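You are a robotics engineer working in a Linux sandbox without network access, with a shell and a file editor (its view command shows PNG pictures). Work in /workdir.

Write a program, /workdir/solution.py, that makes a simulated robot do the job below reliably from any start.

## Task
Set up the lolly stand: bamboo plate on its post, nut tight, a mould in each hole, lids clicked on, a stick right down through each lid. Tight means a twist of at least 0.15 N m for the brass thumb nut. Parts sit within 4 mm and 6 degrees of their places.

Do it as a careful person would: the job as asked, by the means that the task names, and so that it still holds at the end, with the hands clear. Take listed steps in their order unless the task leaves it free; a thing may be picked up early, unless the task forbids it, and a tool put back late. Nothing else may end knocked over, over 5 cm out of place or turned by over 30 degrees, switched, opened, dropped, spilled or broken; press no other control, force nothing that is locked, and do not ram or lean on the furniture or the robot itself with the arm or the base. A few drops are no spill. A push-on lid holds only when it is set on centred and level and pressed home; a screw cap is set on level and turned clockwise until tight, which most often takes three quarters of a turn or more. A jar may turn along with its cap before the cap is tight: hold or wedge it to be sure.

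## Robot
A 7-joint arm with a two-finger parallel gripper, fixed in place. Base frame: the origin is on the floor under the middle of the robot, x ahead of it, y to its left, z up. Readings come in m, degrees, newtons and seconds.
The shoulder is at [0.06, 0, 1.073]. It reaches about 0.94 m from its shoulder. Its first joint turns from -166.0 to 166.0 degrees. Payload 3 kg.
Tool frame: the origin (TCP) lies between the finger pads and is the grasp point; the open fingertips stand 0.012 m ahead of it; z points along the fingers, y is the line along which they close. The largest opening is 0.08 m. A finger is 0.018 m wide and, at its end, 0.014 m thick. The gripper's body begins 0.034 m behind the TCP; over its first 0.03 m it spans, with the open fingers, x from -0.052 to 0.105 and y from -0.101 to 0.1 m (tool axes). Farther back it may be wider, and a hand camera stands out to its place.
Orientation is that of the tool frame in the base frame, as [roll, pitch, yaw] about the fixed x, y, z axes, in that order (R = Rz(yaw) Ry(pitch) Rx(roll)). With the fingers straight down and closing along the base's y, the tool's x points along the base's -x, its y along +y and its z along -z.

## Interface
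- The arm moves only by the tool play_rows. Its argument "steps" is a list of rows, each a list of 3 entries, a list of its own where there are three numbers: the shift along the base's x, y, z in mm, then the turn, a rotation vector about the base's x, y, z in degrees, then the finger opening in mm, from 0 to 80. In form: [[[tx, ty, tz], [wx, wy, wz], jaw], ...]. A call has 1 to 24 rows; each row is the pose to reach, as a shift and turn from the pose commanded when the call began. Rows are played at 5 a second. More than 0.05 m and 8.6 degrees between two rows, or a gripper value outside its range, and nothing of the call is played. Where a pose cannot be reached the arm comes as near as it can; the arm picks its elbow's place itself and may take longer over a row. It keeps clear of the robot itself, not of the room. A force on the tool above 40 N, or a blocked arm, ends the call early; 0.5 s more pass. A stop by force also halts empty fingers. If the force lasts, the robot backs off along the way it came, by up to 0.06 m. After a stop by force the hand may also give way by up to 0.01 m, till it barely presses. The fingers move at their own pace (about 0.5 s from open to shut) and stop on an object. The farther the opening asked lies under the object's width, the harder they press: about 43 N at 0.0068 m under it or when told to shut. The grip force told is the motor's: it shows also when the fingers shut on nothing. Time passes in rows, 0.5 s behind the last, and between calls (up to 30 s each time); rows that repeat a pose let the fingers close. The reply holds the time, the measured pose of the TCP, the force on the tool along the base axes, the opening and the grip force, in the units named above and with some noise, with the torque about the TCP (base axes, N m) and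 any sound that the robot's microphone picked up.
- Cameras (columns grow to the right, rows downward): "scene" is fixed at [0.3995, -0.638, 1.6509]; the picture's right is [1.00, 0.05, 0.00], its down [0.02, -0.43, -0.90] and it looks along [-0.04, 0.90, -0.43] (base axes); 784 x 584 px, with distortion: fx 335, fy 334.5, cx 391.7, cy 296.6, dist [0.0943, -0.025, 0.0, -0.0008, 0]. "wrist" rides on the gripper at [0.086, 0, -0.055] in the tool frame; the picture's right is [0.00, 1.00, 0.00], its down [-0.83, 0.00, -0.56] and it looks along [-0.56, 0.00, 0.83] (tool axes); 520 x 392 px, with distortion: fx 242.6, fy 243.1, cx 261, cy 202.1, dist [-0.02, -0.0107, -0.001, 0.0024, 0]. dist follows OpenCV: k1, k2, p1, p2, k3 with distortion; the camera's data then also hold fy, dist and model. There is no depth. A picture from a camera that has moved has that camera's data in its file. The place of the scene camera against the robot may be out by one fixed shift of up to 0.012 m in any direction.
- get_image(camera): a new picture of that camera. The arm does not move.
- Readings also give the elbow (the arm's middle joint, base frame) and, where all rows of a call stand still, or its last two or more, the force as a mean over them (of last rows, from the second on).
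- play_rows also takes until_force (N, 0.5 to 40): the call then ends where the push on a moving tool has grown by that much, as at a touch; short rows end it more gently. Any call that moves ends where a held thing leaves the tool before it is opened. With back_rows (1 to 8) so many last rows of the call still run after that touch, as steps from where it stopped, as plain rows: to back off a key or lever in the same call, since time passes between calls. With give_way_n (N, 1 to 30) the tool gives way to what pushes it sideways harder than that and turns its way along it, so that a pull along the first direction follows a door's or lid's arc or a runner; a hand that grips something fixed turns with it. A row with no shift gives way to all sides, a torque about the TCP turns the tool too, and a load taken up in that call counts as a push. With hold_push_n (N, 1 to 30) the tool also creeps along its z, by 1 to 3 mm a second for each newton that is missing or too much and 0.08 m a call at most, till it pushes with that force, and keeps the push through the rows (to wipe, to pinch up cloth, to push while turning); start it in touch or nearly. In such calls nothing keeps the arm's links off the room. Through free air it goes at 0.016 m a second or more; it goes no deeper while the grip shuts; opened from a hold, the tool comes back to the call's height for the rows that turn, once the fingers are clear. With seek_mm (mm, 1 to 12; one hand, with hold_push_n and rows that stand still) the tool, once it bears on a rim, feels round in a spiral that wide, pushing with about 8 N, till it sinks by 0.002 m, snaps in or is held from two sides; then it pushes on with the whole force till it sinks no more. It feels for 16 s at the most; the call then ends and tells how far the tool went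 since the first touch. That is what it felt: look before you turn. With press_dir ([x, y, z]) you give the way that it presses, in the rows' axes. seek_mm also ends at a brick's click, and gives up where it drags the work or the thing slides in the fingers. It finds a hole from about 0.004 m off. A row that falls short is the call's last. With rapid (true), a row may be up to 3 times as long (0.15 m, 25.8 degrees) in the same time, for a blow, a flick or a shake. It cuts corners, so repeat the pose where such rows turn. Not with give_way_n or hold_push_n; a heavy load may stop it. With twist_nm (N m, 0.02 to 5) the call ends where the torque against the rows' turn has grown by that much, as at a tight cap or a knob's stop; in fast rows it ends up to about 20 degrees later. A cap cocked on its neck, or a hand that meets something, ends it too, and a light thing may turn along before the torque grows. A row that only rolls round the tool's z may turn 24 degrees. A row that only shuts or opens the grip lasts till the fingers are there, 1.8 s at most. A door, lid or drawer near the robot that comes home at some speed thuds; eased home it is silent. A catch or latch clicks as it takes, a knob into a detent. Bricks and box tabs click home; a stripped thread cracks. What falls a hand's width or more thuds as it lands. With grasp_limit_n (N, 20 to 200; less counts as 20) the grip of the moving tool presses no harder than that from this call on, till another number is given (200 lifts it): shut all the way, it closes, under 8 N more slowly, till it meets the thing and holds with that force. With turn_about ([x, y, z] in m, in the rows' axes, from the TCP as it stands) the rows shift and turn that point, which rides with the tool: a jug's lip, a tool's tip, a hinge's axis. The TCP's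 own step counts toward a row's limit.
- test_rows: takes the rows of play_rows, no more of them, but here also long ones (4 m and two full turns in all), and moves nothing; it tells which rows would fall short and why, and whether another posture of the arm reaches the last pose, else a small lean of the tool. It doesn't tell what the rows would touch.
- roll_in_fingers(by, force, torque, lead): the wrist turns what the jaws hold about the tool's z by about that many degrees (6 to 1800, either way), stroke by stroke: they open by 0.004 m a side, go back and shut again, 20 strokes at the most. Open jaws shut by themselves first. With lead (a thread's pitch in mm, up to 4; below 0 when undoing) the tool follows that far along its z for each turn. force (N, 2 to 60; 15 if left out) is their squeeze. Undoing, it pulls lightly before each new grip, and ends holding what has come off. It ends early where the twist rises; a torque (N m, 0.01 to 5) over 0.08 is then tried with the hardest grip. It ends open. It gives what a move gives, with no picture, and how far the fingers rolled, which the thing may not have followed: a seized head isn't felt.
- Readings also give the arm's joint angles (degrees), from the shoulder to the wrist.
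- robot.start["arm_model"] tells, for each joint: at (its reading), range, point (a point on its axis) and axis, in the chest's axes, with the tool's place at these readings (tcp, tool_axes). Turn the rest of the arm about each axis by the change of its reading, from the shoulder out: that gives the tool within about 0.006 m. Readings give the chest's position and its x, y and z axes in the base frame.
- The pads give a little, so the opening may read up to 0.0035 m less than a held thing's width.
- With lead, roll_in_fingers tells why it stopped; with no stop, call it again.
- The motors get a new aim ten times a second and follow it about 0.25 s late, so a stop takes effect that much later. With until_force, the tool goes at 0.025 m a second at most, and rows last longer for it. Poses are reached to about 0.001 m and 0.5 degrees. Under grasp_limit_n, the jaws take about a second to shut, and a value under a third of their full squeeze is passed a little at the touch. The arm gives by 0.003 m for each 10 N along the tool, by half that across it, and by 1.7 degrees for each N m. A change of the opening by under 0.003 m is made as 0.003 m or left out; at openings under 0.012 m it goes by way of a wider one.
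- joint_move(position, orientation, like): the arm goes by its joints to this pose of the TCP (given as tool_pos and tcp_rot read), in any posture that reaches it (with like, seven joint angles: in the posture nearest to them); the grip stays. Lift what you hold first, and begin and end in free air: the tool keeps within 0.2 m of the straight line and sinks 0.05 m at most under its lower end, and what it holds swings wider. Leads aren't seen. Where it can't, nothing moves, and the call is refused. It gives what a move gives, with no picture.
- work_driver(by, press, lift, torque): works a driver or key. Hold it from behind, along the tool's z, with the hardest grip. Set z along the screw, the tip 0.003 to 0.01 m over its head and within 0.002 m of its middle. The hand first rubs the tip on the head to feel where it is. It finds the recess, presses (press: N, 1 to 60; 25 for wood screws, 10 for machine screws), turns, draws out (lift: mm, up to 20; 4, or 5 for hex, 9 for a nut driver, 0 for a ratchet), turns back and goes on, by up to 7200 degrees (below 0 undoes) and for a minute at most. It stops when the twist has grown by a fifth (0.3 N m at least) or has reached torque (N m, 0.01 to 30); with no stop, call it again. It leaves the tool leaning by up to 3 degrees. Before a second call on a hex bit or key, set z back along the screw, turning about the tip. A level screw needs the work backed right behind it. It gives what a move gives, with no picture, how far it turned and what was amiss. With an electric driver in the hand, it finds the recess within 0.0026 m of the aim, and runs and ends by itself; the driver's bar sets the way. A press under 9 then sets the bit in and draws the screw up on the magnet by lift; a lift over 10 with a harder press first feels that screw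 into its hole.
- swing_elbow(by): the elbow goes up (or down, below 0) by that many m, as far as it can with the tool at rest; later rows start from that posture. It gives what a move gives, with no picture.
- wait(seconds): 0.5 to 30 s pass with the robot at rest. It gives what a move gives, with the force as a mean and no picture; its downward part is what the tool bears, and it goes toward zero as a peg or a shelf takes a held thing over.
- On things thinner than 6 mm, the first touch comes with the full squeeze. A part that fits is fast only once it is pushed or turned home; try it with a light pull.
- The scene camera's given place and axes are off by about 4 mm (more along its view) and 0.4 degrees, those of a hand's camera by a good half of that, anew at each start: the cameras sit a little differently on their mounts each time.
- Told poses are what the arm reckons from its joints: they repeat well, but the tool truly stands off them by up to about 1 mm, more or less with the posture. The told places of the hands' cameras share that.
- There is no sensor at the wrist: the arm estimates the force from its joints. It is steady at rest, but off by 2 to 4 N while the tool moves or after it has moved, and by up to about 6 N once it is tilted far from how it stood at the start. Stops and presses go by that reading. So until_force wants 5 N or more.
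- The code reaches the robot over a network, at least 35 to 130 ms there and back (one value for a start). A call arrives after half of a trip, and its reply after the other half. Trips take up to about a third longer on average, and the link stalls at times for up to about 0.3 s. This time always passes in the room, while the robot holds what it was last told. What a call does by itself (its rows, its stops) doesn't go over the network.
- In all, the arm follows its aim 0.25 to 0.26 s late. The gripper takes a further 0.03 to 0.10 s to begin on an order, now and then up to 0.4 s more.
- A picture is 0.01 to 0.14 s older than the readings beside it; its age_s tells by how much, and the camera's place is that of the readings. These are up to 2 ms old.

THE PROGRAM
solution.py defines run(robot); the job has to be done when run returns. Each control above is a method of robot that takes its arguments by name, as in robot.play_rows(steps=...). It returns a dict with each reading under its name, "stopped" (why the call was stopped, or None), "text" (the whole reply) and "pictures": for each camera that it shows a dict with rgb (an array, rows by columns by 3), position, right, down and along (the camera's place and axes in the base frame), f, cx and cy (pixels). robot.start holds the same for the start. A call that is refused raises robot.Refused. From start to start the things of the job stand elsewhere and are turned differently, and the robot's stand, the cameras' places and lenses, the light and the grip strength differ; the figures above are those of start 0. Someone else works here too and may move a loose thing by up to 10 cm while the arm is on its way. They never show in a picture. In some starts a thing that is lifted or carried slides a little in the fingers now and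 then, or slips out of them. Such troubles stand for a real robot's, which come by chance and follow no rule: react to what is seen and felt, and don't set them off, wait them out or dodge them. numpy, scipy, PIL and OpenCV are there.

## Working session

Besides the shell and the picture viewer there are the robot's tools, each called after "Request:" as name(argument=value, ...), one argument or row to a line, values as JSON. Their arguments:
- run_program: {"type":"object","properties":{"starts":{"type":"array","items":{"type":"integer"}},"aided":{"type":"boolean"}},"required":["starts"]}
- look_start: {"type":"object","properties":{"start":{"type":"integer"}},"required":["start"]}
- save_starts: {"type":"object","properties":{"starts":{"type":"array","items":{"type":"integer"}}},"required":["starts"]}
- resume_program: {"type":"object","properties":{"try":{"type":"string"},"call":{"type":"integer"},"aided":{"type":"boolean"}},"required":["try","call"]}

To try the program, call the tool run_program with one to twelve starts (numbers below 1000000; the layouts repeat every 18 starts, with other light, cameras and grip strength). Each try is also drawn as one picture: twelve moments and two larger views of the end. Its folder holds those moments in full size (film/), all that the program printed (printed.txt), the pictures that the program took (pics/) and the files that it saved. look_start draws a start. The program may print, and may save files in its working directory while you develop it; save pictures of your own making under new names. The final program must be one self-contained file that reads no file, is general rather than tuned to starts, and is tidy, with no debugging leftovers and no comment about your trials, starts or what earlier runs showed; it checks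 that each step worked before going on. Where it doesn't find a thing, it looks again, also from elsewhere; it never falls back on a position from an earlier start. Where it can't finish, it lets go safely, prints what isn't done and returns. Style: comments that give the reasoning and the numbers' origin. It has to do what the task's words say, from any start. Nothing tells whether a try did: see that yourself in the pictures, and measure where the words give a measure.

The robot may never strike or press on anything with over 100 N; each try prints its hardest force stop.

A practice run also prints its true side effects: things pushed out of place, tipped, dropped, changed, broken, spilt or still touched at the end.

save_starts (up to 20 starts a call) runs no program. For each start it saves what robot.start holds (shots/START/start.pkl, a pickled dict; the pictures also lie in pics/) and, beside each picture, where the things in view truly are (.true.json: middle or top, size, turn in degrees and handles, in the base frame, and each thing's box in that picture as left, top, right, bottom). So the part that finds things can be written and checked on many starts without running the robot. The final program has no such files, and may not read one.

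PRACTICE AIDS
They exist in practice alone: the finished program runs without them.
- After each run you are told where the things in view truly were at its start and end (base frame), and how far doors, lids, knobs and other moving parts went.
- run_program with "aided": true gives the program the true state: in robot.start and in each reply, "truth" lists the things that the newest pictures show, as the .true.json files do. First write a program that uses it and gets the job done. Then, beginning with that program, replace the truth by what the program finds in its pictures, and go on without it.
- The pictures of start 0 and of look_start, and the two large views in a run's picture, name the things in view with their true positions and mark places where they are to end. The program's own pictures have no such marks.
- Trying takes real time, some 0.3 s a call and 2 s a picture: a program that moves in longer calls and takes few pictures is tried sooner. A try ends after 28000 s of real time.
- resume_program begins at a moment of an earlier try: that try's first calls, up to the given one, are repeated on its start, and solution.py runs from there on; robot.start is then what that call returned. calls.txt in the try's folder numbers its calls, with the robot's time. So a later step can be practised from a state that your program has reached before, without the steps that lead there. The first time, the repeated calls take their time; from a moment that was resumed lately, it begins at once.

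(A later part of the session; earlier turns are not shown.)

```bash
cd /workdir && cat src/g_plan.py src/h_hand.py
```

```text
# ---------------------------------------------------------------------------- planning
JAW_PLAY = 0.010            # the open fingers pass a part by 5 mm on each side
TIP_GAP = 0.0018            # the fingertips keep this far over the worktop
# How far a part sinks, from where its foot passes the top of what takes it, to its seat.
DEPTH = {"plate": STUD_TOP - SEAT["plate"], "nut": STUD_TOP - SEAT["nut"],
         "mould": SEAT["nut"] - SEAT["mould"], "lid": LID_OVERLAP,
         "stick": SEAT["lid"] + LID_HEIGHT - SEAT["stick"]}


@dataclass(eq=False)
class Grasp:
    hand: Pose              # in the frame of the part
    width: float
    cost: float = 0.0
    drag: np.ndarray = None     # if set, the part is only pressed on and drawn this far


def over_worktop(hand, jaw):
    """The pose, raised if need be so that the fingertips keep off the worktop."""
    tips = hand(np.vstack([finger(jaw, side) for side in (1, -1)]))
    return hand.raised(max(0, WORKTOP + TIP_GAP - tips[:, 2].min()))


def grip_places(thing):
    """Where on a part the fingers may close, each place with its cost."""
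    if thing.kind == "plate":
        return [(abs(x) / 0.03, (x, 0, PLATE[2])) for x in np.linspace(-0.06, 0.06, 9)]
    if thing.kind in ("nut", "lid"):
        return [(0.0, (0, 0, 0.006 if thing.kind == "lid" else 0.010))]     # the rim's middle
    ends = (0.010, 0.025, 0.040, 0.055) if thing.fallen else (0.0085,)
    return [(end / 0.01, (0, 0, thing.shape.height - end)) for end in ends]


def grasps(thing):
    """The ways to hold a part; the fingers always close square to its axis."""
    width, headings, tilts, back = GRIP_WIDTH[thing.kind], (0, 180), range(-30, 51, 10), 0.0
    if thing.kind in ("nut", "lid"):        # the fingertips must not reach past its foot
        back = 0.0078 if thing.kind == "lid" or thing.fallen else 0.0038
    elif thing.fallen:      # held near the fingertips, it leaves the hand more room to turn
        back = 0.005
    if thing.fallen:
        tilts = range(-180, 180, 10 if thing.kind == "mould" else 5)
    if thing.kind in ROUND and abs(wrap(thing.pose.lean, 180)) < 20:
        headings = range(0, 360, 20 if thing.fallen else 10)
    elif thing.kind in ROUND:       # banking lifts one end of the hand over what is near
        headings = [side + bank for side in headings for bank in range(-20, 21, 10)]
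    elif thing.kind == "stick" and abs(thing.pose.R[2, 1]) > 0.1:       # it lies on its flat
        width, headings = STICK[0], (90, 270)
    for (cost, place), heading, tilt in product(grip_places(thing), headings, tilts):
        hand = thing.pose @ Pose(np.array(place), hand_axes(heading, tilt)) @ upright(z=-back)
        slant = 180 - hand.lean
        if slant < 62:
            # A slanting finger holds a low part by one corner only, so there slant costs more.
            cost += slant / (15 if thing.shape.height > 0.05 else 6) + 10 * abs(hand.R[2, 1])
            yield Grasp(thing.pose.inverse() @ over_worktop(hand, width + JAW_PLAY), width, cost)


def resting_poses(thing, grasp, places):
    """The (cost, pose) pairs for putting down a part that was gripped as it lay.

    Close to the worktop the hand can turn by little over 90 degrees, so a part that is upside
    down is first set on its side. It settles by itself from well under its tipping angle.
    """
    goal, pairs = 90 if thing.pose.lean > 105 else 0, []
    for tilt in range(-45, 76, 5):
        turned = Thing(thing.kind, Pose(np.zeros(3), hand_axes(0, tilt) @ grasp.hand.R.T))
        miss = wrap(turned.pose.lean, 90)
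        lean = round(turned.pose.lean - miss)
        pose = grounded(turned).pose.shifted(-turned.middle * [1, 1, 0])
        lowest = (pose @ grasp.hand)(hand_points(grasp.width))[:, 2].min()
        if (abs(miss) <= {"nut": 16, "lid": 3 if lean else 21}.get(thing.kind, 5)
                and lean < thing.pose.lean + 45 and lowest > WORKTOP):
            pairs += [(cost + abs(miss) / 2 + 40 * (lean > goal),
                       upright(*place[:2], 0, heading) @ pose)
                      for cost, place in places for heading in range(0, 360, 20)]
    return pairs


def strain(arm, hand, jaw, lift, blocks):
    """What it costs to bring the hand straight down by lift to this pose; inf if it can't be."""
    if not (arm.reaches(hand) and arm.reaches(hand.raised(lift))):
        return np.inf
    points = np.vstack([hand(hand_points(jaw)), arm.wrist(hand) + WRIST_POINTS])
    gap = clearance(points, [block for block in blocks if apart(block.pose.p, hand.p) < 0.35])
    if gap < 0.001 or points[:, 2].min() < WORKTOP:
        return np.inf
    return ((max(0, 0.014 - gap) / 0.004) ** 2
            + (max(0, 0.040 - arm.spare_reach(hand.raised(lift + 0.04))) / 0.015) ** 2
            + max(0, 35 - arm.spare_roll(hand)) / 15)


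def best_target(arm, grasp, targets, lift, blocks, start):
    """Of the (cost, pose) pairs that a part may be put at, the easiest for a hand from start."""
    best = np.inf, None
    swings = [(cost + abs(arm.split(pose @ grasp.hand)[0] - arm.split(start)[0]) / 300, pose)
              for cost, pose in targets]
    for cost, pose in sorted(swings, key=lambda pair: pair[0]):
        if cost < best[0]:
            cost += strain(arm, pose @ grasp.hand, grasp.width + JAW_PLAY, lift, blocks)
            best = min(best, (cost, pose), key=lambda pair: pair[0])
    return best


def best_grasp(arm, thing, targets_of, lift, blocks, failed):
    """The cost and grasp by which the thing gets to one of its targets most easily."""
    picks, best = [], (np.inf, None)
    for grasp in grasps(thing):
        hand = thing.pose @ grasp.hand
        repeats = sum(hand.is_near(other, 0.02, 20) for other in failed)
        picks.append((grasp.cost + 5 * repeats
                      + abs(arm.split(hand)[0] - arm.split(arm.aim)[0]) / 300
                      + strain(arm, hand, grasp.width + JAW_PLAY, 0.05, blocks), grasp))
    for cost, grasp in sorted(picks, key=lambda pair: pair[0]):
        if cost >= best[0] - 0.5:       # nothing much better can follow
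            break
        cost += best_target(arm, grasp, targets_of(thing, grasp), lift, blocks,
                            thing.pose @ grasp.hand)[0]
        best = min(best, (cost, grasp), key=lambda pair: pair[0])
    return best


def best_drag(arm, thing, blocks, failed):
    """The cost and way to draw a part out of a tight spot under the shut fingertips."""
    def crowding(point):        # high things count from farther off, for the hand is wide
        foot = np.r_[point[:2], WORKTOP][None]
        return sum((b.top - WORKTOP) * np.exp(-b.distance(foot)[0] / 0.05) for b in blocks)

    body, long = thing.pose(thing.shape.points), thing.shape.height > 0.05
    spot = thing.pose(UP * (thing.shape.height - 0.02)) if long else thing.middle
    spot[2], room = body[:, 2].max(), min(clearance(body, blocks), 0.004) - 0.003
    shifts = circle(0.06, 0, 12)
    if thing.kind == "mould":       # sideways it would roll from under the fingers
        shifts = np.outer([-0.06, 0.06], unit(thing.pose.R[:, 2] * [1, 1, 0]))
    shifts = [shift for shift in shifts if crowding(spot + shift) < crowding(spot)
              and all(clearance(body + part * shift, blocks) > room for part in (0.3, 0.6, 1))]
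    best = np.inf, None
    for shift, heading, tilt in product(shifts, range(0, 360, 30), (0, -25, 30)):
        hand = Pose(spot, hand_axes(heading, tilt)) @ upright(0.009 * np.sign(tilt), 0, -0.012)
        cost = (30 * crowding(spot + shift) / crowding(spot) + abs(tilt) / 10
                + 5 * sum(hand.is_near(other, 0.02, 20) for other in failed))
        if cost < best[0]:
            cost += sum(strain(arm, hand.shifted(by), 0.0, 0.05, blocks) for by in (0, shift)) / 2
            grasp = Grasp(thing.pose.inverse() @ hand, 0.0, drag=shift)
            best = min(best, (cost, grasp), key=lambda pair: pair[0])
    return best
# ---------------------------------------------------------------------------- handling
class Handler:
    """Looks at things, picks them up, carries them and sets them down."""

    HOVER = 0.06            # from this height the camera sees a part whole and unhidden
    HEADROOM = 0.012
    CARRY = 0.035           # clears boards and saucers; from here a part that slips falls gently

    def __init__(self, robot):
        self.robot, self.arm, self.eye, self.bench = robot, Arm(robot), Eye(), Bench()
        self.held = None        # the part in the hand, posed in the tool frame
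        self.grasp = None
        self.origin = None      # the pose from which the held part was taken
        self.misreading = None  # what the camera made of the held part when its place was known
        self.failed = []        # poses of the hand at which a grip did not work

    # ------------------------------------------------------------------------ moving
    def outline(self, hand):
        """Points all over the hand and its load."""
        points = hand_points(round(self.arm.opening, 3) if self.held else self.arm.jaw)
        if self.held:
            low, high = self.held.shape.points.min(0), self.held.shape.points.max(0)
            points = np.vstack([points, self.held.pose(box(*zip(low, high), 0.012))])
        return hand(points)

    def cleared(self, hand):
        """The pose, raised till the hand and its load are clear of all known things."""
        blocks = self.bench.blocks()
        while clearance(self.outline(hand), blocks) < self.HEADROOM:
            hand = hand.raised(0.004)
        return hand

    def cruising(self, hand):
        """The pose at its travelling height. The empty hand goes far, so it keeps glass-high."""
        floor = WORKTOP + (self.CARRY if self.held else GLASS_HEIGHT + self.HEADROOM)
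        return self.cleared(hand.raised(floor - self.outline(hand)[:, 2].min()))

    def travel(self, goal):
        """Goes up, across and down, stepping up ahead of what is in the way."""
        start = self.arm.aim
        way = [start] + self.arm.between(start, goal, 0.02)
        needs = [max(self.cruising(pose).p[2], min(start.p[2], goal.p[2])) for pose in way]
        needs = np.maximum(needs[:-1], needs[1:]) if self.held else [max(needs)] * len(way[1:])
        levels = np.minimum(np.maximum.accumulate(needs), np.maximum.accumulate(needs[::-1])[::-1])
        corners = [pose.raised(level - pose.p[2])
                   for pose, *steps in zip(way, [start.p[2], *levels], [*levels, goal.p[2]])
                   if np.ptp(steps) > 0.001 for level in steps]
        corners = [pose for pose in corners if not any(
            apart(pose.p, end.p) == 0 and pose.is_near(end, 1, 1) and pose.p[2] < end.p[2] + 0.001
            and (not self.held or end is start or pose.p[2] > end.p[2] - 0.001)
            for end in (start, goal))]
        self.arm.move(*corners, goal, step=0.03 if self.held else self.arm.ROW_SHIFT)

    def rise(self, height):
        pose = self.arm.aim
        self.arm.move(pose.raised(max(0, WORKTOP + height - pose.p[2])))

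    # ------------------------------------------------------------------------ looking
    def holds(self, width):
        """Whether the fingers stand at this width; the pads give by up to 3.5 mm."""
        return max(width - 0.004, 0.001) < self.arm.opening < width + 0.0015

    def notice_loss(self):
        lost = self.held is not None and not self.holds(self.grasp.width)
        if lost:
            self.held = None
        return lost

    def look(self):
        if self.notice_loss():
            raise Setback("the part has slipped out of the fingers")
        picture = self.robot.get_image(camera="wrist")["pictures"]["wrist"]
        return View(self.eye, picture, self.arm.pose, self.arm.opening, self.held)

    def look_from(self, hand):
        self.travel(hand)
        if not self.held and hand.p[2] > WORKTOP + 0.22:    # a joint move may sink by 0.05
            self.arm.untwist()
        return self.look()

    def two_looks(self, hand, height):
        """Pictures from this height, back along the hand's axis, and from 7 cm beside that."""
        back = hand.shifted(hand.R[:, 2] * height / min(hand.R[2, 2], -0.7))
        side = 0.07 * unit(hand.R[:, 1] * [1, 1, 0])
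        aside = max(back.shifted(side), back.shifted(-side), key=self.arm.spare_reach)
        aside = max(aside, self.cruising(aside), key=lambda pose: pose.p[2])
        return [self.look_from(aside), self.look_from(self.cleared(back))]

    def measured(self, thing, views, motions=None, enough=FOUND):
        """The thing as these close pictures show it; without motions, however it may lie."""
        blocks = self.bench.blocks(but=thing)
        if motions is None:
            seen, motions = fit_stray([thing], views, blocks, search=14), ON_WORKTOP
        else:
            seen = fit(thing, views, motions, blocks, search=14)
        if thing.kind == "lid" and not seen.fallen:
            seen = fit(slot_found(seen, views), views, motions, blocks, search=2)
        if seen.support < enough:
            raise Setback(f"the {thing.kind} is not where it should be")
        return seen

    def sighted(self, view):
        """The held part as this picture shows it. It can slide, but only along the pads."""
        thing, axes = replace(self.held, pose=view.hand @ self.held.pose), view.hand.R
        motions = freedom([0.003, 0.001, 0.003], [0.5 * (thing.kind == "plate")] * 3, axes)
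        if thing.kind in ("mould", "stick"):        # its distance from the camera is ill seen
            motions = np.vstack([motions[1], np.r_[0.003 * thing.pose.R[:, 2], 0, 0, 0]])
        if thing.kind == "stick":
            swings = [np.cross(thing.pose.R[:, 2], axes[:, 1])]
            if self.origin.lean > 30:       # held by the pads' corners, it will rather swivel
                motions, swings = motions[:1], swings + [3 * axes[:, 1]]
            lever = thing.middle - view.hand(0.012 * UP)
            motions = np.vstack([motions, np.c_[np.cross(np.radians(swings), lever), swings]])
        seen = fit(thing, [view], motions, search=14, in_hand=True)
        return view.hand.inverse() @ seen.pose if seen.support > FOUND else None

    def follow_load(self, view):
        """Takes note of a slide in the fingers. True if there was one."""
        seen, before = self.sighted(view), self.held.pose
        if seen is None or self.misreading is None:
            return False
        seen, rough = seen.shifted(-self.misreading), self.held.kind in ROUND
        slid = np.linalg.norm(seen.p - before.p) > 3 * (0.0012 if rough else 0.0004)  # the scatter
        if slid or not rough:
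            self.held = replace(self.held, pose=seen)
            self.grasp = replace(self.grasp, hand=seen.inverse())
        return slid

    # ------------------------------------------------------------------------ gripping
    def approach(self, thing, grasp):
        """Hovers over a loose part and measures it. Returns it, or None if the plan is void."""
        planned = thing.pose @ grasp.hand
        self.failed.append(planned)     # until it has worked
        usual = IN_RACK if thing.kind == "stick" else ON_WORKTOP
        unsure = thing.astray or thing.kind == "nut"    # from afar its two faces look alike
        seen = self.measured(thing, self.two_looks(planned, self.HOVER), None if unsure else usual)
        self.bench.forget(thing)
        self.bench.loose.append(seen)
        hand = seen.pose @ grasp.hand
        if np.abs(self.outline(hand) - self.outline(planned)).max() > 0.012:
            self.failed.pop()
            return None
        self.arm.move(hand.raised(self.arm.aim.p[2] - hand.p[2]))
        return seen

    def drag(self, thing, grasp):
        """Presses lightly on a part with the shut fingertips and draws it along the worktop."""
        arm = self.arm
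        arm.jaw = 0.0
        seen = self.approach(thing, grasp)
        if seen and arm.feel((seen.pose @ grasp.hand).raised(-0.010)):
            arm.play(arm.between(arm.aim, arm.aim.shifted(grasp.drag), 0.004),
                     hold_push_n=6, press_dir=[0, 0, -1])
            arm.aim = arm.pose
            raise Setback(f"the {thing.kind} had to be drawn clear first")

    def pick(self, thing, grasp):
        """Grips a loose part. False if it lies otherwise than was planned for."""
        arm, bench = self.arm, self.bench
        arm.jaw = grasp.width + JAW_PLAY
        seen = self.approach(thing, grasp)
        if seen is None:
            return False
        self.close_on(seen, over_worktop(seen.pose @ grasp.hand, arm.jaw), grasp.width)
        self.failed.pop()
        bench.forget(seen)
        if thing.kind != "stick" and not seen.astray:
            bench.vacated.append(seen.middle)
        self.held, self.origin = Thing(thing.kind, arm.aim.inverse() @ seen.pose), seen.pose
        self.grasp = replace(grasp, hand=self.held.pose.inverse())
        self.misreading = np.zeros(3)
        if thing.kind in ROUND:         # round edges mislead from so near
            sight = self.sighted(self.look())
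            self.misreading = sight and sight.p - self.held.pose.p
        if thing.kind == "stick" and not seen.fallen:
            arm.move(arm.aim.shifted(RACK[2] * seen.pose.R[:, 2]))
        return True

    def close_on(self, thing, hand, width):
        """Comes straight down to the grip by feel, and shuts the fingers."""
        arm = self.arm
        # A lying stick is so flat that the fingertips have to touch what it lies on.
        flat = thing.kind == "stick" and thing.fallen
        touched = arm.feel(hand.raised(-0.006 * flat), force=8, step=0.005)
        if touched and arm.pose.p[2] > max(hand.p[2] + 0.003, flat * (thing.middle[2] + 0.016)):
            raise Setback(f"the hand met something on its way to the {thing.kind}")
        if flat:
            arm.move(hand.raised(arm.pose.p[2] + 0.0002 - hand.p[2]))       # eases the pressure
        arm.set_jaw(0)
        if not self.holds(width):
            arm.set_jaw(width + JAW_PLAY)
            raise Setback(f"the fingers missed the {thing.kind}")

    def lower(self, target):
        """Lowers the held part by feel. Returns how far over the target it came to bear."""
        end = target @ self.grasp.hand
        self.arm.feel(end.raised(-0.007), step=0.004)
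        if self.notice_loss():
            raise Setback("the part has slipped out of the fingers")
        return self.arm.pose.p[2] - end.p[2]

    def release(self):
        self.held = None
        self.arm.set_jaw(self.grasp.width + JAW_PLAY)
        self.arm.move(self.arm.aim.raised(0.03), step=0.015)

    def free_poses(self, thing, grasp):
        """Ways to put a round part down where another has stood, with a cost for neighbours."""
        if thing.kind not in ROUND:
            return []
        blocks = self.bench.blocks(but=thing)
        rooms = [(min(block.distance(np.r_[p[:2], WORKTOP][None])[0] for block in blocks), p)
                 for p in self.bench.vacated]
        places = [(0.1 / room, p) for room, p in sorted(rooms, key=lambda pair: -pair[0])[:4]
                  if room > 0.035]
        return resting_poses(thing, grasp, places)

    def put_down(self):
        """Sets the held part on a free place of the worktop, or else back where it was."""
        kind, last_resort = self.held.kind, (100.0, self.origin)
        poses = self.free_poses(Thing(kind, self.origin), self.grasp) + [last_resort]
        target = best_target(self.arm, self.grasp, poses, 0.03, self.bench.blocks(),
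                             self.arm.aim)[1] or self.origin
        self.travel((target @ self.grasp.hand).raised(0.03))
        self.lower(target)
        part = Thing(kind, target, 1.0)
        self.bench.loose.append(part if target is self.origin else grounded(squared(part, 45)))
        self.release()
```

```bash
cd /workdir && cat src/h_job.py; cat src/x_log.py src/x_drop.py
```

```text
# ---------------------------------------------------------------------------- the job
class Job(Handler):
    """The steps of the assembly, each with its check."""

    ATTEMPTS = 10
    RECEIVER = {"plate": "stand", "nut": "plate", "mould": "plate", "lid": "mould", "stick": "lid"}
    TWIST = 0.27            # N m: the task's 0.15 and the usual error of the arm's estimate
    PROOF_TURN = 60         # more than one ridge of the knurl and the give of the thread
    LID_PUSH = 25           # push fits take up to 24 N

    def __init__(self, robot):
        super().__init__(robot)
        self.surveys = 0
        self.steps = [("plate", 0.0), ("nut", 0.0), *product(("mould", "lid", "stick"), HOLES)]

    # ------------------------------------------------------------------------ getting to know
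    def calibrate(self, plate):
        """Fits the camera's mounting to pictures of the plate from all round. True if it fits."""
        out, sure = bearing(plate.pose.p - self.arm.shoulder), 0.8
        view = self.look_from(Pose(plate.pose.p + 0.3 * UP, hand_axes(out)))
        plate = fit(plate, [view], ON_WORKTOP, search=14)
        if plate.support < sure:
            return False
        views = [self.look_from(Pose(plate.pose.p + 0.16 * UP, hand_axes(out + swing)))
                 for swing in (180, 90, 0, -70)]
        for _ in range(2):
            plate = fit(plate, views, ON_WORKTOP, eye=self.eye)
        if plate.support < sure:
            self.eye.mount = upright()
            return False
        # The plate lies at the front of the work area.
        self.bench.centre = plate.pose.p + 0.12 * turn([0, 0, out])[:, 0]
        return True

    def find_work(self):
        """Looks round from high up for the plate, first steeply and then farther afield."""
        spot = np.r_[self.arm.aim.p[:2], WORKTOP + 0.35]
        out = bearing(spot - self.arm.shoulder)
        self.arm.jaw = 0.08
        for tilt, swing in product((0, -25, 10), (0, 55, -55, 110, -100)):
            view = self.look_from(Pose(spot, hand_axes(out + swing, tilt)))
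            for plate in surest(find(STANDING["plate"], [view], spot, 0.7)):
                if plate.support > 0.85 and self.calibrate(plate):
                    return
        raise Setback("the plate is not to be seen")

    def survey(self, needed):
        """Looks over the work area along two arcs, each time from other places."""
        self.notice_loss()
        self.rise(0.27)
        if not self.held:
            self.arm.jaw = 0.08
        shoulder, centre = self.arm.shoulder, self.bench.centre
        out, reach = bearing(centre - shoulder), apart(centre, shoulder)
        skew = (0, 25, -25)[self.surveys % 3]
        self.surveys += 1
        stations = [(reach - 0.12, a) for a in (-26, 0, 26)]
        stations += [(min(reach + 0.09, 0.71), a) for a in (30, 15, 0, -15, -30)]
        views = [self.look_from(upright(*shoulder[:2], WORKTOP + 0.27, out + angle)
                                @ Pose(np.array([radius, 0, 0]), hand_axes(skew, 12)))
                 for radius, angle in stations]
        self.bench.update(views, self.held, needed)

    # ------------------------------------------------------------------------ one part
    def targets(self, kind, x):
        """The (cost, pose) pairs in which a part may be let go at its seat."""
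        if kind == "stick":     # it slides down by itself from where a slanting hand must stop
            slot = self.bench.fitted["lid", x]
            return [(short / 0.015, self.bench.seated(kind, x, yaw).pose.raised(short))
                    for short in np.linspace(0, 0.06, 5) for yaw in (slot, slot + 180)]
        # With the slots across the plate, the hand will have room between the sticks.
        return [(abs(wrap(yaw - 90, 180)) / 3 if kind == "lid" else 0.0,
                 self.bench.seated(kind, x, yaw).pose)
                for yaw in range(0, 360, 180 if kind == "plate" else 10)]

    def plan(self, thing, x):
        """The cost, the grasp, and whether the part can go to the seat without a stop.

        Otherwise it is first put down in a better way or, failing that, drawn into the open.
        """
        arm, kind, blocks = self.arm, thing.kind, self.bench.blocks(but=thing)
        if not (thing.fallen and kind in ROUND):
            seats = self.targets(kind, x)
            cost, grasp = best_grasp(arm, thing, lambda *_: seats, DEPTH[kind] + 0.008, blocks,
                                     self.failed)
            if grasp:
                return cost, grasp, True
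        cost, grasp = best_grasp(arm, thing, self.free_poses, 0.03, blocks, self.failed)
        if grasp is None and (thing.fallen or kind in ("nut", "lid")):
            cost, grasp = best_drag(arm, thing, blocks, self.failed)
        return cost + 30, grasp, False

    def choose(self, kind, x):
        """The loose part of this kind to go for next, with its plan."""
        things = self.bench.all_loose(kind)
        things += [thing.reversed for thing in things if kind == "stick" and thing.fallen]
        plans = []
        for thing in things:
            cost, grasp, direct = self.plan(thing, x)
            # Fallen parts come first, since they may be in the way, then the nearest, so that
            # none is carried over another. Doubtful finds and earlier failures come last.
            failures = sum(apart(hand.p, thing.middle) < 0.02 + thing.fallen * thing.shape.height / 2
                           for hand in self.failed)
            cost += (-80 * thing.astray + 30 * apart(thing.middle, self.bench.stand.p)
                     + 400 * max(0, 0.5 + 0.2 * thing.astray - thing.support) + 40 * failures)
            plans += [(cost, thing, grasp, direct)] if grasp else []
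        if not plans:
            raise Setback(f"no loose {kind} can be seen and gripped")
        return min(plans, key=lambda plan: plan[0])[1:]

    def fetch(self, kind, x):
        """Ends with a part in the hand that can be brought to this seat."""
        for _ in range(8):
            thing, grasp, direct = self.choose(kind, x)
            if grasp.drag is not None:
                self.drag(thing, grasp)
            elif self.pick(thing, grasp):
                if direct:
                    return
                self.put_down()
        raise Setback(f"the {kind} does not come to lie handily")

    def align(self, kind, x, views):
        """Measures what takes the part, and lets the stand's known pose follow it."""
        bench, receiver = self.bench, self.RECEIVER[kind]
        expected = bench.seated(receiver, x if SHAPES[receiver].count > 1 else 0.0)
        seen = self.measured(expected, views, ON_WORKTOP).pose
        bench.stand = bench.stand.shifted(seen.p - expected.pose.p)
        if receiver in ("stand", "plate"):
            bench.stand = Pose(bench.stand.p, seen.R)
        elif receiver == "lid":
            bench.fitted["lid", x] = seen.yaw - bench.stand.yaw

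    def insert(self, kind, x):
        """Brings the held part to its seat and lets go of it there."""
        def aimed():
            pose = best_target(arm, self.grasp, self.targets(kind, x), mouth,
                               self.bench.blocks(), arm.aim)[1]
            if pose is None:
                self.put_down()
                raise Setback("the seat cannot be reached with this grip")
            return pose

        def lifted(pose):
            return pose.raised(self.bench.seated(kind, x).pose.p[2] + mouth - pose.p[2])

        arm, mouth = self.arm, DEPTH[kind] + 0.006
        views = self.two_looks(lifted(aimed()) @ self.grasp.hand, 0.035)
        self.follow_load(views[-1])
        self.align(kind, x, views)
        target = aimed()
        for _ in range(3):
            over = lifted(target) @ self.grasp.hand
            arm.move(over.raised(max(0.001, arm.aim.p[2] - over.p[2])))
            if arm.feel(over, force=8, step=0.005) and arm.pose.p[2] > over.p[2] + 0.005:
                raise Setback("something is in the way over the seat")
            if not self.follow_load(self.look()):
                break
        arm.sounds = ""
        # The nut comes to bear on the thread, 6 mm over its seat.
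        if self.lower(target) > (0.0095 if kind == "nut" else 0.0045):
            self.feel_in(kind, target, lifted(target))
        if kind == "nut":
            self.start_thread(target)
        elif kind == "lid":
            self.push(self.LID_PUSH)
        self.release()
        if target.p[2] > self.bench.seated(kind, x).pose.p[2] + 0.001:
            self.press(Thing(kind, target))

    def feel_in(self, kind, target, lifted):
        """Searches for the opening with a part that has come to bear too high."""
        arm = self.arm
        if kind != "stick":
            arm.play([arm.aim] * 3, hold_push_n=8, seek_mm=4, press_dir=[0, 0, -1])
            arm.aim = arm.pose
            return
        # Rubbing would swivel a stick in the fingers, so it taps round the slot instead.
        for offset in ([0.003, 0], [-0.003, 0], [0, 0.003], [0, -0.003], [0.006, 0], [-0.006, 0],
                       [0, 0.006], [0, -0.006], None):
            if (arm.pose @ self.held.pose).p[2] < lifted.p[2] - 0.027:      # well past the boss
                return
            if offset:
                arm.move(arm.aim.raised(0.006), lifted @ upright(*offset, 0.002) @ self.grasp.hand)
                self.lower(target @ upright(*offset))
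        raise Setback("the stick does not find the slot")

    def push(self, force):
        """Pushes straight down and eases off again. The arm gives 3 mm for each 10 N."""
        rest = self.arm.aim
        self.arm.feel(rest.raised(-0.0006 * force), force, step=0.002)
        self.arm.play(self.arm.between(self.arm.aim, rest, 0.01))

    def start_thread(self, target):
        """Gives the nut a first eighth of a turn about the stud, however it is held."""
        pivot, hand = target.p, self.arm.aim
        poses = [moved(hand, np.r_[0, 0, 0, -angle * UP], pivot) for angle in range(7, 50, 7)]
        blocks = self.bench.blocks()
        self.arm.play(list(takewhile(
            lambda pose: strain(self.arm, pose, self.grasp.width + JAW_PLAY, 0.03, blocks) < np.inf,
            poses)))

    def free_arc(self, nut, jaw):
        """The heading at which the hand's longest free turn about the nut begins, and its span."""
        middle = bearing(nut.middle - self.arm.shoulder) - np.mean(self.arm.roll_range)
        headings = middle + np.arange(150, -151, -10)
        blocks = [b for b in self.bench.blocks(but=nut) if b.top > WORKTOP + STUD_TOP + 0.002]
        runs, _ = ndimage.label([
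            clearance(Pose(nut.pose(0.014 * UP), hand_axes(heading))(hand_points(jaw)), blocks) > 0.004
            for heading in headings])
        if not runs.any():
            raise Setback("there is no room to turn the nut")
        free = headings[runs == np.bincount(runs[runs > 0]).argmax()]
        return free[0], max(free[0] - free[-1], 10)

    def proves_tight(self):
        """Turns the gripped nut on in small steps. True once it can take no more.

        The arm's torque reading scatters by as much as the 0.15 N m that is asked for. A nut
        whose knurl pries the hardest grip open, or that drags the stand round, has taken more.
        """
        arm, least = self.arm, self.arm.opening
        plate = self.bench.seated("plate")
        for _ in range(self.PROOF_TURN // 6):
            seen = fit(plate, [self.look()], freedom([0.002, 0.002, 0], [0, 0, 10]), search=14)
            if seen.support < FOUND or abs(wrap(seen.pose.yaw - plate.pose.yaw)) > 2:
                return True
            arm.roll(6)
            least = min(least, arm.opening)
            if arm.opening > least + 0.00035:       # half the height of the knurl
                return True
        return False

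    def tighten(self, seen):
        """Runs the nut down stroke by stroke, slowly towards the end, till it is tight."""
        arm, nut = self.arm, self.bench.seated("nut")
        arm.jaw = jaw = GRIP_WIDTH["nut"] + JAW_PLAY
        heading, span = self.free_arc(nut, jaw)
        # At home the fingertips, 12 mm ahead of the grip, stay 2 mm over the plate.
        home = Pose(np.r_[seen.middle[:2], nut.pose.p[2] + 0.014], hand_axes(heading))
        left, stopped = np.clip(seen.pose.p[2] - nut.pose.p[2], 0, THREAD), False
        self.travel(home.raised(0.03))
        for _ in range(14 + int(THREAD / PITCH * 360 / span)):      # some stops are false alarms
            arm.move(home.raised(left), step=0.01)
            arm.set_jaw(0)
            if not self.holds(GRIP_WIDTH["nut"]):
                arm.set_jaw(jaw)
                raise Setback("the fingers missed the nut")
            nearly = left < 1.5 * PITCH
            if not (stopped and nearly):
                stopped = arm.roll(span, 11 if nearly else arm.ROW_ROLL, twist_nm=self.TWIST)
            elif self.proves_tight():
                arm.set_jaw(jaw)
                return
            else:
                stopped = False
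            arm.set_jaw(jaw)
            turned = heading - arm.split(arm.aim)[0]
            arm.roll(-turned)
            left = max(0, left - PITCH * turned / 360)
        raise Setback("the nut does not get tight")

    def above(self, part, gap):
        """The handiest pose with the fingertips this far over a seated part.

        Looking across the plate, the camera sees the part against the plain worktop.
        """
        top, blocks = part.pose(UP * (part.shape.height + 0.012 + gap)), self.bench.blocks(but=part)
        now = self.arm.split(self.arm.aim)[0]
        poses = [(tilt / 10 + abs(wrap(heading - now)) / 180
                  + abs(wrap(heading - self.bench.stand.yaw - 90, 180)) / 20,
                  Pose(top, hand_axes(heading, tilt)))
                 for tilt in (0, 15, 30) for heading in self.bench.stand.yaw + np.arange(0, 360, 30)]
        return min(poses, key=lambda pair: pair[0] + strain(
            self.arm, pair[1], self.arm.jaw, 0.02, blocks))[1]

    def inspect(self, kind, x):
        """The part on its seat as seen from two sides, and whether it is home."""
        part = Thing(kind, self.targets(kind, x)[0][1])
        self.arm.jaw = 0.08
        views = self.two_looks(self.above(part, 0.025), 0.01)
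        if kind == "nut":
            self.align(kind, x, views)      # tightening may have turned the stand
            part = self.bench.seated(kind)
        # Less of its outline stands out here; an empty seat shows no more than a quarter.
        seen = self.measured(part, views, freedom([0.002, 0.002, 0.004], [2, 2, 4]), enough=0.4)
        # The task allows 4 mm and 6 degrees; a quarter of that is left for the measuring.
        return seen, np.linalg.norm(seen.middle - part.middle) < 0.003 and seen.pose.lean < 4.5

    def press(self, part):
        """Presses a part home with the fingertips: shut on a lid or stick, else astride."""
        self.arm.jaw = 0.0 if part.kind in ("lid", "stick") else 0.02
        hand = self.above(part, 0)
        proud = part.pose.p[2] - self.bench.seated(part.kind).pose.p[2]
        self.travel(hand.raised(0.015))
        if self.arm.feel(hand.raised(-proud - 0.007)) and part.kind == "lid":
            self.push(self.LID_PUSH + 5)
        self.arm.move(hand.raised(0.015))

    def secure(self, kind, x):
        """Makes sure that the part on this seat is home and fast. False if it has to come off."""
        seen, home = self.inspect(kind, x)
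        self.bench.forget(seen)
        if kind == "nut":
            if seen.fallen:
                return False
            self.tighten(seen)
            seen, home = self.inspect(kind, x)
            if not home:        # it is on the thread, so it must not be pulled at
                raise Setback("the nut is not home")
        elif not home or (kind == "lid" and "snap" not in self.arm.sounds):
            self.press(seen)
            seen, home = self.inspect(kind, x)
        if home:
            self.bench.fitted[kind, x] = (seen.pose.yaw - self.bench.stand.yaw) * (kind != "plate")
        return home

    def sits(self, kind, x):
        """Whether a part is on this seat already: one that slipped may have fallen into place."""
        with suppress(Setback):
            return bool(self.inspect(kind, x))
        return False

    def mount(self, kind, x):
        askew = False
        for attempt in range(self.ATTEMPTS):
            try:
                if attempt or self.bench.stand is None:
                    self.survey(kind)
                if self.held or askew or not (attempt and self.sits(kind, x)):
                    askew = False
                    if not self.held:
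                        self.fetch(kind, x)
                    self.insert(kind, x)
                if self.secure(kind, x):
                    return
                askew = True
                raise Setback("it does not go home")
            except (Setback, self.robot.Refused) as setback:
                print(f"Setback with a {kind}: {setback}")
        raise Setback(f"a {kind} could not be fitted")

    # ------------------------------------------------------------------------ the whole
    def assemble(self):
        self.find_work()
        for kind, x in self.steps:
            self.mount(kind, x)

    def withdraw(self):
        """Sets down what is still in the hand and takes the hand clear."""
        self.notice_loss()
        if self.held:
            with suppress(Setback, self.robot.Refused):
                self.put_down()
        if self.held and not self.notice_loss():        # else on whatever is right below
            self.arm.feel(self.arm.aim.raised(WORKTOP - self.arm.aim.p[2]), step=0.005)
            self.release()
        self.rise(0.25)


def run(robot):
    job = Job(robot)
    for stage in (job.assemble, job.withdraw):
        try:
            stage()
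        except (Setback, robot.Refused) as setback:
            print(f"Giving up: {setback}")
    missing = [kind for kind, x in job.steps if (kind, x) not in job.bench.fitted]
    print("Not done: " + ", ".join(missing) if missing else "The lolly stand is set up.")
# ---------------------------------------------------------------------------- practice log
import json as _json, sys as _sys, traceback as _tb, pickle as _pickle, time as _time
np.set_printoptions(suppress=True, precision=1, linewidth=200)
_NAMES={'lolly stand':'stand','bamboo plate':'plate','brass thumb nut':'nut','lolly mould':'mould','slotted lid':'lid','lolly stick':'stick','drinking glass':'glass'}
class Logged:
    def __init__(s, robot):
        s.r = robot; s.start = robot.start; s.Refused = robot.Refused; s.last = robot.start; s.log = []; s.n = 0; s.truth = []
        s.calls = open('rows.txt', 'w', buffering=1)
    def __getattr__(s, name):
        def call(**k):
            r = getattr(s.r, name)(**k); s.n += 1
            st = _tb.extract_stack()
            where = '>'.join(f.name for f in st[:-1] if f.filename == st[-1].filename and f.name not in ('run', '<listcomp>', 'look', 'play', '<module>', 'assemble', 'mount', 'wrapped', 'look_from'))
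            if name == 'get_image':
                s.log.append(dict(tag=where, n=s.n, truth=r.get('truth', []), tool_pos=s.last['tool_pos'], tcp_rot=s.last['tcp_rot'], opening=s.last['opening']))
                _json.dump(s.log, open('log.json', 'w'))
                print(s.n, 'PIC', len(s.log) - 1, where, file=s.calls)
            elif 'tool_pos' in r:
                s.last = r
                print(s.n, name[:4], where, {a: b for a, b in k.items() if a != 'steps'}, len(k.get('steps', [])), r['time_s'], r['tool_pos'], r['tcp_rot'], r['ft_force'], r['moment'][2], r['opening'], r['joint angles'],
                      (r['stopped'] or '')[:75], [l for l in r['text'].splitlines() if l.startswith('heard')], file=s.calls)
            else:
                print(s.n, name, where, r['text'][:300], file=s.calls)
            return r
        return call
def _err(job, t, back=2):
    T = [x for e in job.robot.log[-back:] for x in e['truth'] if _NAMES.get(x['name']) == t.kind]
    if not T: return ''
    x = min(T[::-1], key=lambda x: np.linalg.norm(t.middle - x['centre']))
    return 'ERR %s yaw %.1f tilt %d' % (1000 * (t.middle - x['centre']), wrap(t.pose.yaw - x['yaw'], 180) if t.kind in ('stand', 'plate', 'lid', 'stick') else 0, x['tilt'])
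def _spy(cls, name, say):
    inner = getattr(cls, name)
    def wrapped(self, *a, **k):
        r = inner(self, *a, **k)
        print('%d/%d' % (self.robot.n, len(self.robot.log) - 1), name, say(self, r, *a))
        return r
    setattr(cls, name, wrapped)
_fit = fit; _last = []
def fit(*a, **k):
    r = _fit(*a, **k); _last[:] = [r]; return r
def _plain(t): return t and (t.kind, t.pose.p, t.pose.R, t.support)
def _dump(s):
    b = s.bench
    _pickle.dump(dict(mount=(s.eye.mount.p, s.eye.mount.R), centre=b.centre, stand=b.stand and (b.stand.p, b.stand.R), fitted=dict(b.fitted), loose=[_plain(t) for t in b.loose], vacated=list(b.vacated), held=_plain(s.held), n=s.robot.n, pic=len(s.robot.log) - 1), open('states.pkl', 'ab'))
    return ''
_look = Handler.look
def look(s):
    v = _look(s); _dump(s); return v
Handler.look = look
_spy(Job, 'calibrate', lambda s, r, p: '%s %.2f %s %s' % (r, _last[0].support, 1000 * s.eye.mount.p, _err(s, _last[0])))
_spy(Job, 'survey', lambda s, r, *a: ' '.join('%s%s %.2f' % (t.kind[:3], ('F%.0f@%.0f' % (t.pose.lean, 1000 * t.elevation)) * bool(t.astray), t.support) for t in s.bench.loose))
_spy(Job, 'choose', lambda s, r, kind, *a: '%s%s %s head %.0f lean %s at %s %s' % (kind, ' F%.0f' % r[0].pose.lean * bool(r[0].astray), np.int32(1000 * r[0].middle), s.arm.split(r[0].pose @ r[1].hand)[0], np.int32(s.arm.split(r[0].pose @ r[1].hand)[1].round()), np.int32(1000 * r[1].hand.p[2]), 'direct' if r[2] else 'MOVE' if r[1].drag is None else 'DRAG %s' % np.int32(1000 * r[1].drag)))
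_spy(Handler, 'measured', lambda s, r, t, *a: '%s %.2f moved %s %.1f lean %.1f %s' % (t.kind, r.support, 1000 * (r.middle - t.middle), wrap(r.pose.yaw - t.pose.yaw), r.pose.lean, _err(s, r)))
_spy(Handler, 'sighted', lambda s, r, v: '%.2f %s open %.1f' % (_last[0].support, r and 1000 * (r.p - s.held.pose.p), 1000 * s.arm.opening))
_spy(Handler, 'follow_load', lambda s, r, v: '%s %s' % ('SLID' * bool(r), _err(s, Thing(s.held.kind, v.hand @ s.held.pose), 1)))
_spy(Handler, 'lower', lambda s, r, *a: '%s %.1f %s' % (s.held.kind, 1000 * r, s.arm.reading['ft_force']))
_spy(Job, 'feel_in', lambda s, r, k, t, *a: 'SEEK %s' % (1000 * ((s.arm.pose @ s.held.pose).p - t.p)))
_spy(Job, 'push', lambda s, r, *a: s.arm.sounds)
_spy(Job, 'press', lambda s, r, *a: 'PRESS')
_spy(Job, 'secure', lambda s, r, *a: 'DONE %s %s t=%.0f cpu=%.0f' % (r, a, s.arm.reading['time_s'], _time.process_time()))
_spy(Handler, 'put_down', lambda s, r: 'PUT lean %.0f hand %s' % (s.bench.loose[-1].pose.lean, s.arm.split(s.arm.aim)[1]))
_spy(Handler, 'close_on', lambda s, r, t, h, w: 'dz %.1f open %.1f' % (1000 * (s.arm.pose.p - h.p)[2], 1000 * s.arm.opening))
_init = Setback.__init__
def _noted(self, *a):
    _init(self, *a); print('   !', a[0], _last and '(last fit %s %.2f)' % (_last[0].kind, _last[0].support))
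Setback.__init__ = _noted
_run = run
def run(robot):
    out = _sys.stdout; _sys.stdout = open('out.txt', 'w', buffering=1)
    try: _run(Logged(robot))
    except Exception: print(_tb.format_exc())
    _sys.stdout = out; print(open('out.txt').read()[-60:])
# practice: lets go of each part once, at a random moment of its way to the seat
_rng = np.random.default_rng(int(_time.time()))
_KINDS = ('nut', 'mould', 'lid', 'stick')
_state = dict(job=None, left=None, done=set())
_insert = Job.insert
def _ins(s, kind, x):
    _state['job'] = s
    if kind in _KINDS and (kind, x) not in _state['done']:
        _state['done'].add((kind, x)); _state['left'] = int(_rng.integers(1, 28))
    try: return _insert(s, kind, x)
    finally: _state['left'] = None
Job.insert = _ins
_play = Arm.play
def _pl(a, poses, **o):
    n = _state['left']
    if n is None or o: 
        _state['left'] = None
        return _play(a, poses, **o)
    if n >= len(poses):
        _state['left'] = n - len(poses); return _play(a, poses)
    _state['left'] = None
    part = (poses + poses[-1:] * 2)[:min(n + 2, 23)]; rows = a.rows(part)
    for r in rows[n:]: r[2] = 1000 * _state['job'].grasp.width + 6
    a.note(a.robot.play_rows(steps=rows), part[-1]); _play(a, [a.aim] * 3)
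    print('   ! DROP', _state['job'].held.kind, 'row', n, 'of', len(poses))
    return 'the held thing left the tool'
Arm.play = _pl
def _asm(s):
    s.find_work()
    for kind, x in s.steps:
        if kind in ('lid', 'stick') and (s.RECEIVER[kind], x) not in s.bench.fitted: continue
        try: s.mount(kind, x)
        except Setback: s.withdraw()
Job.assemble = _asm; Job.ATTEMPTS = 5
```

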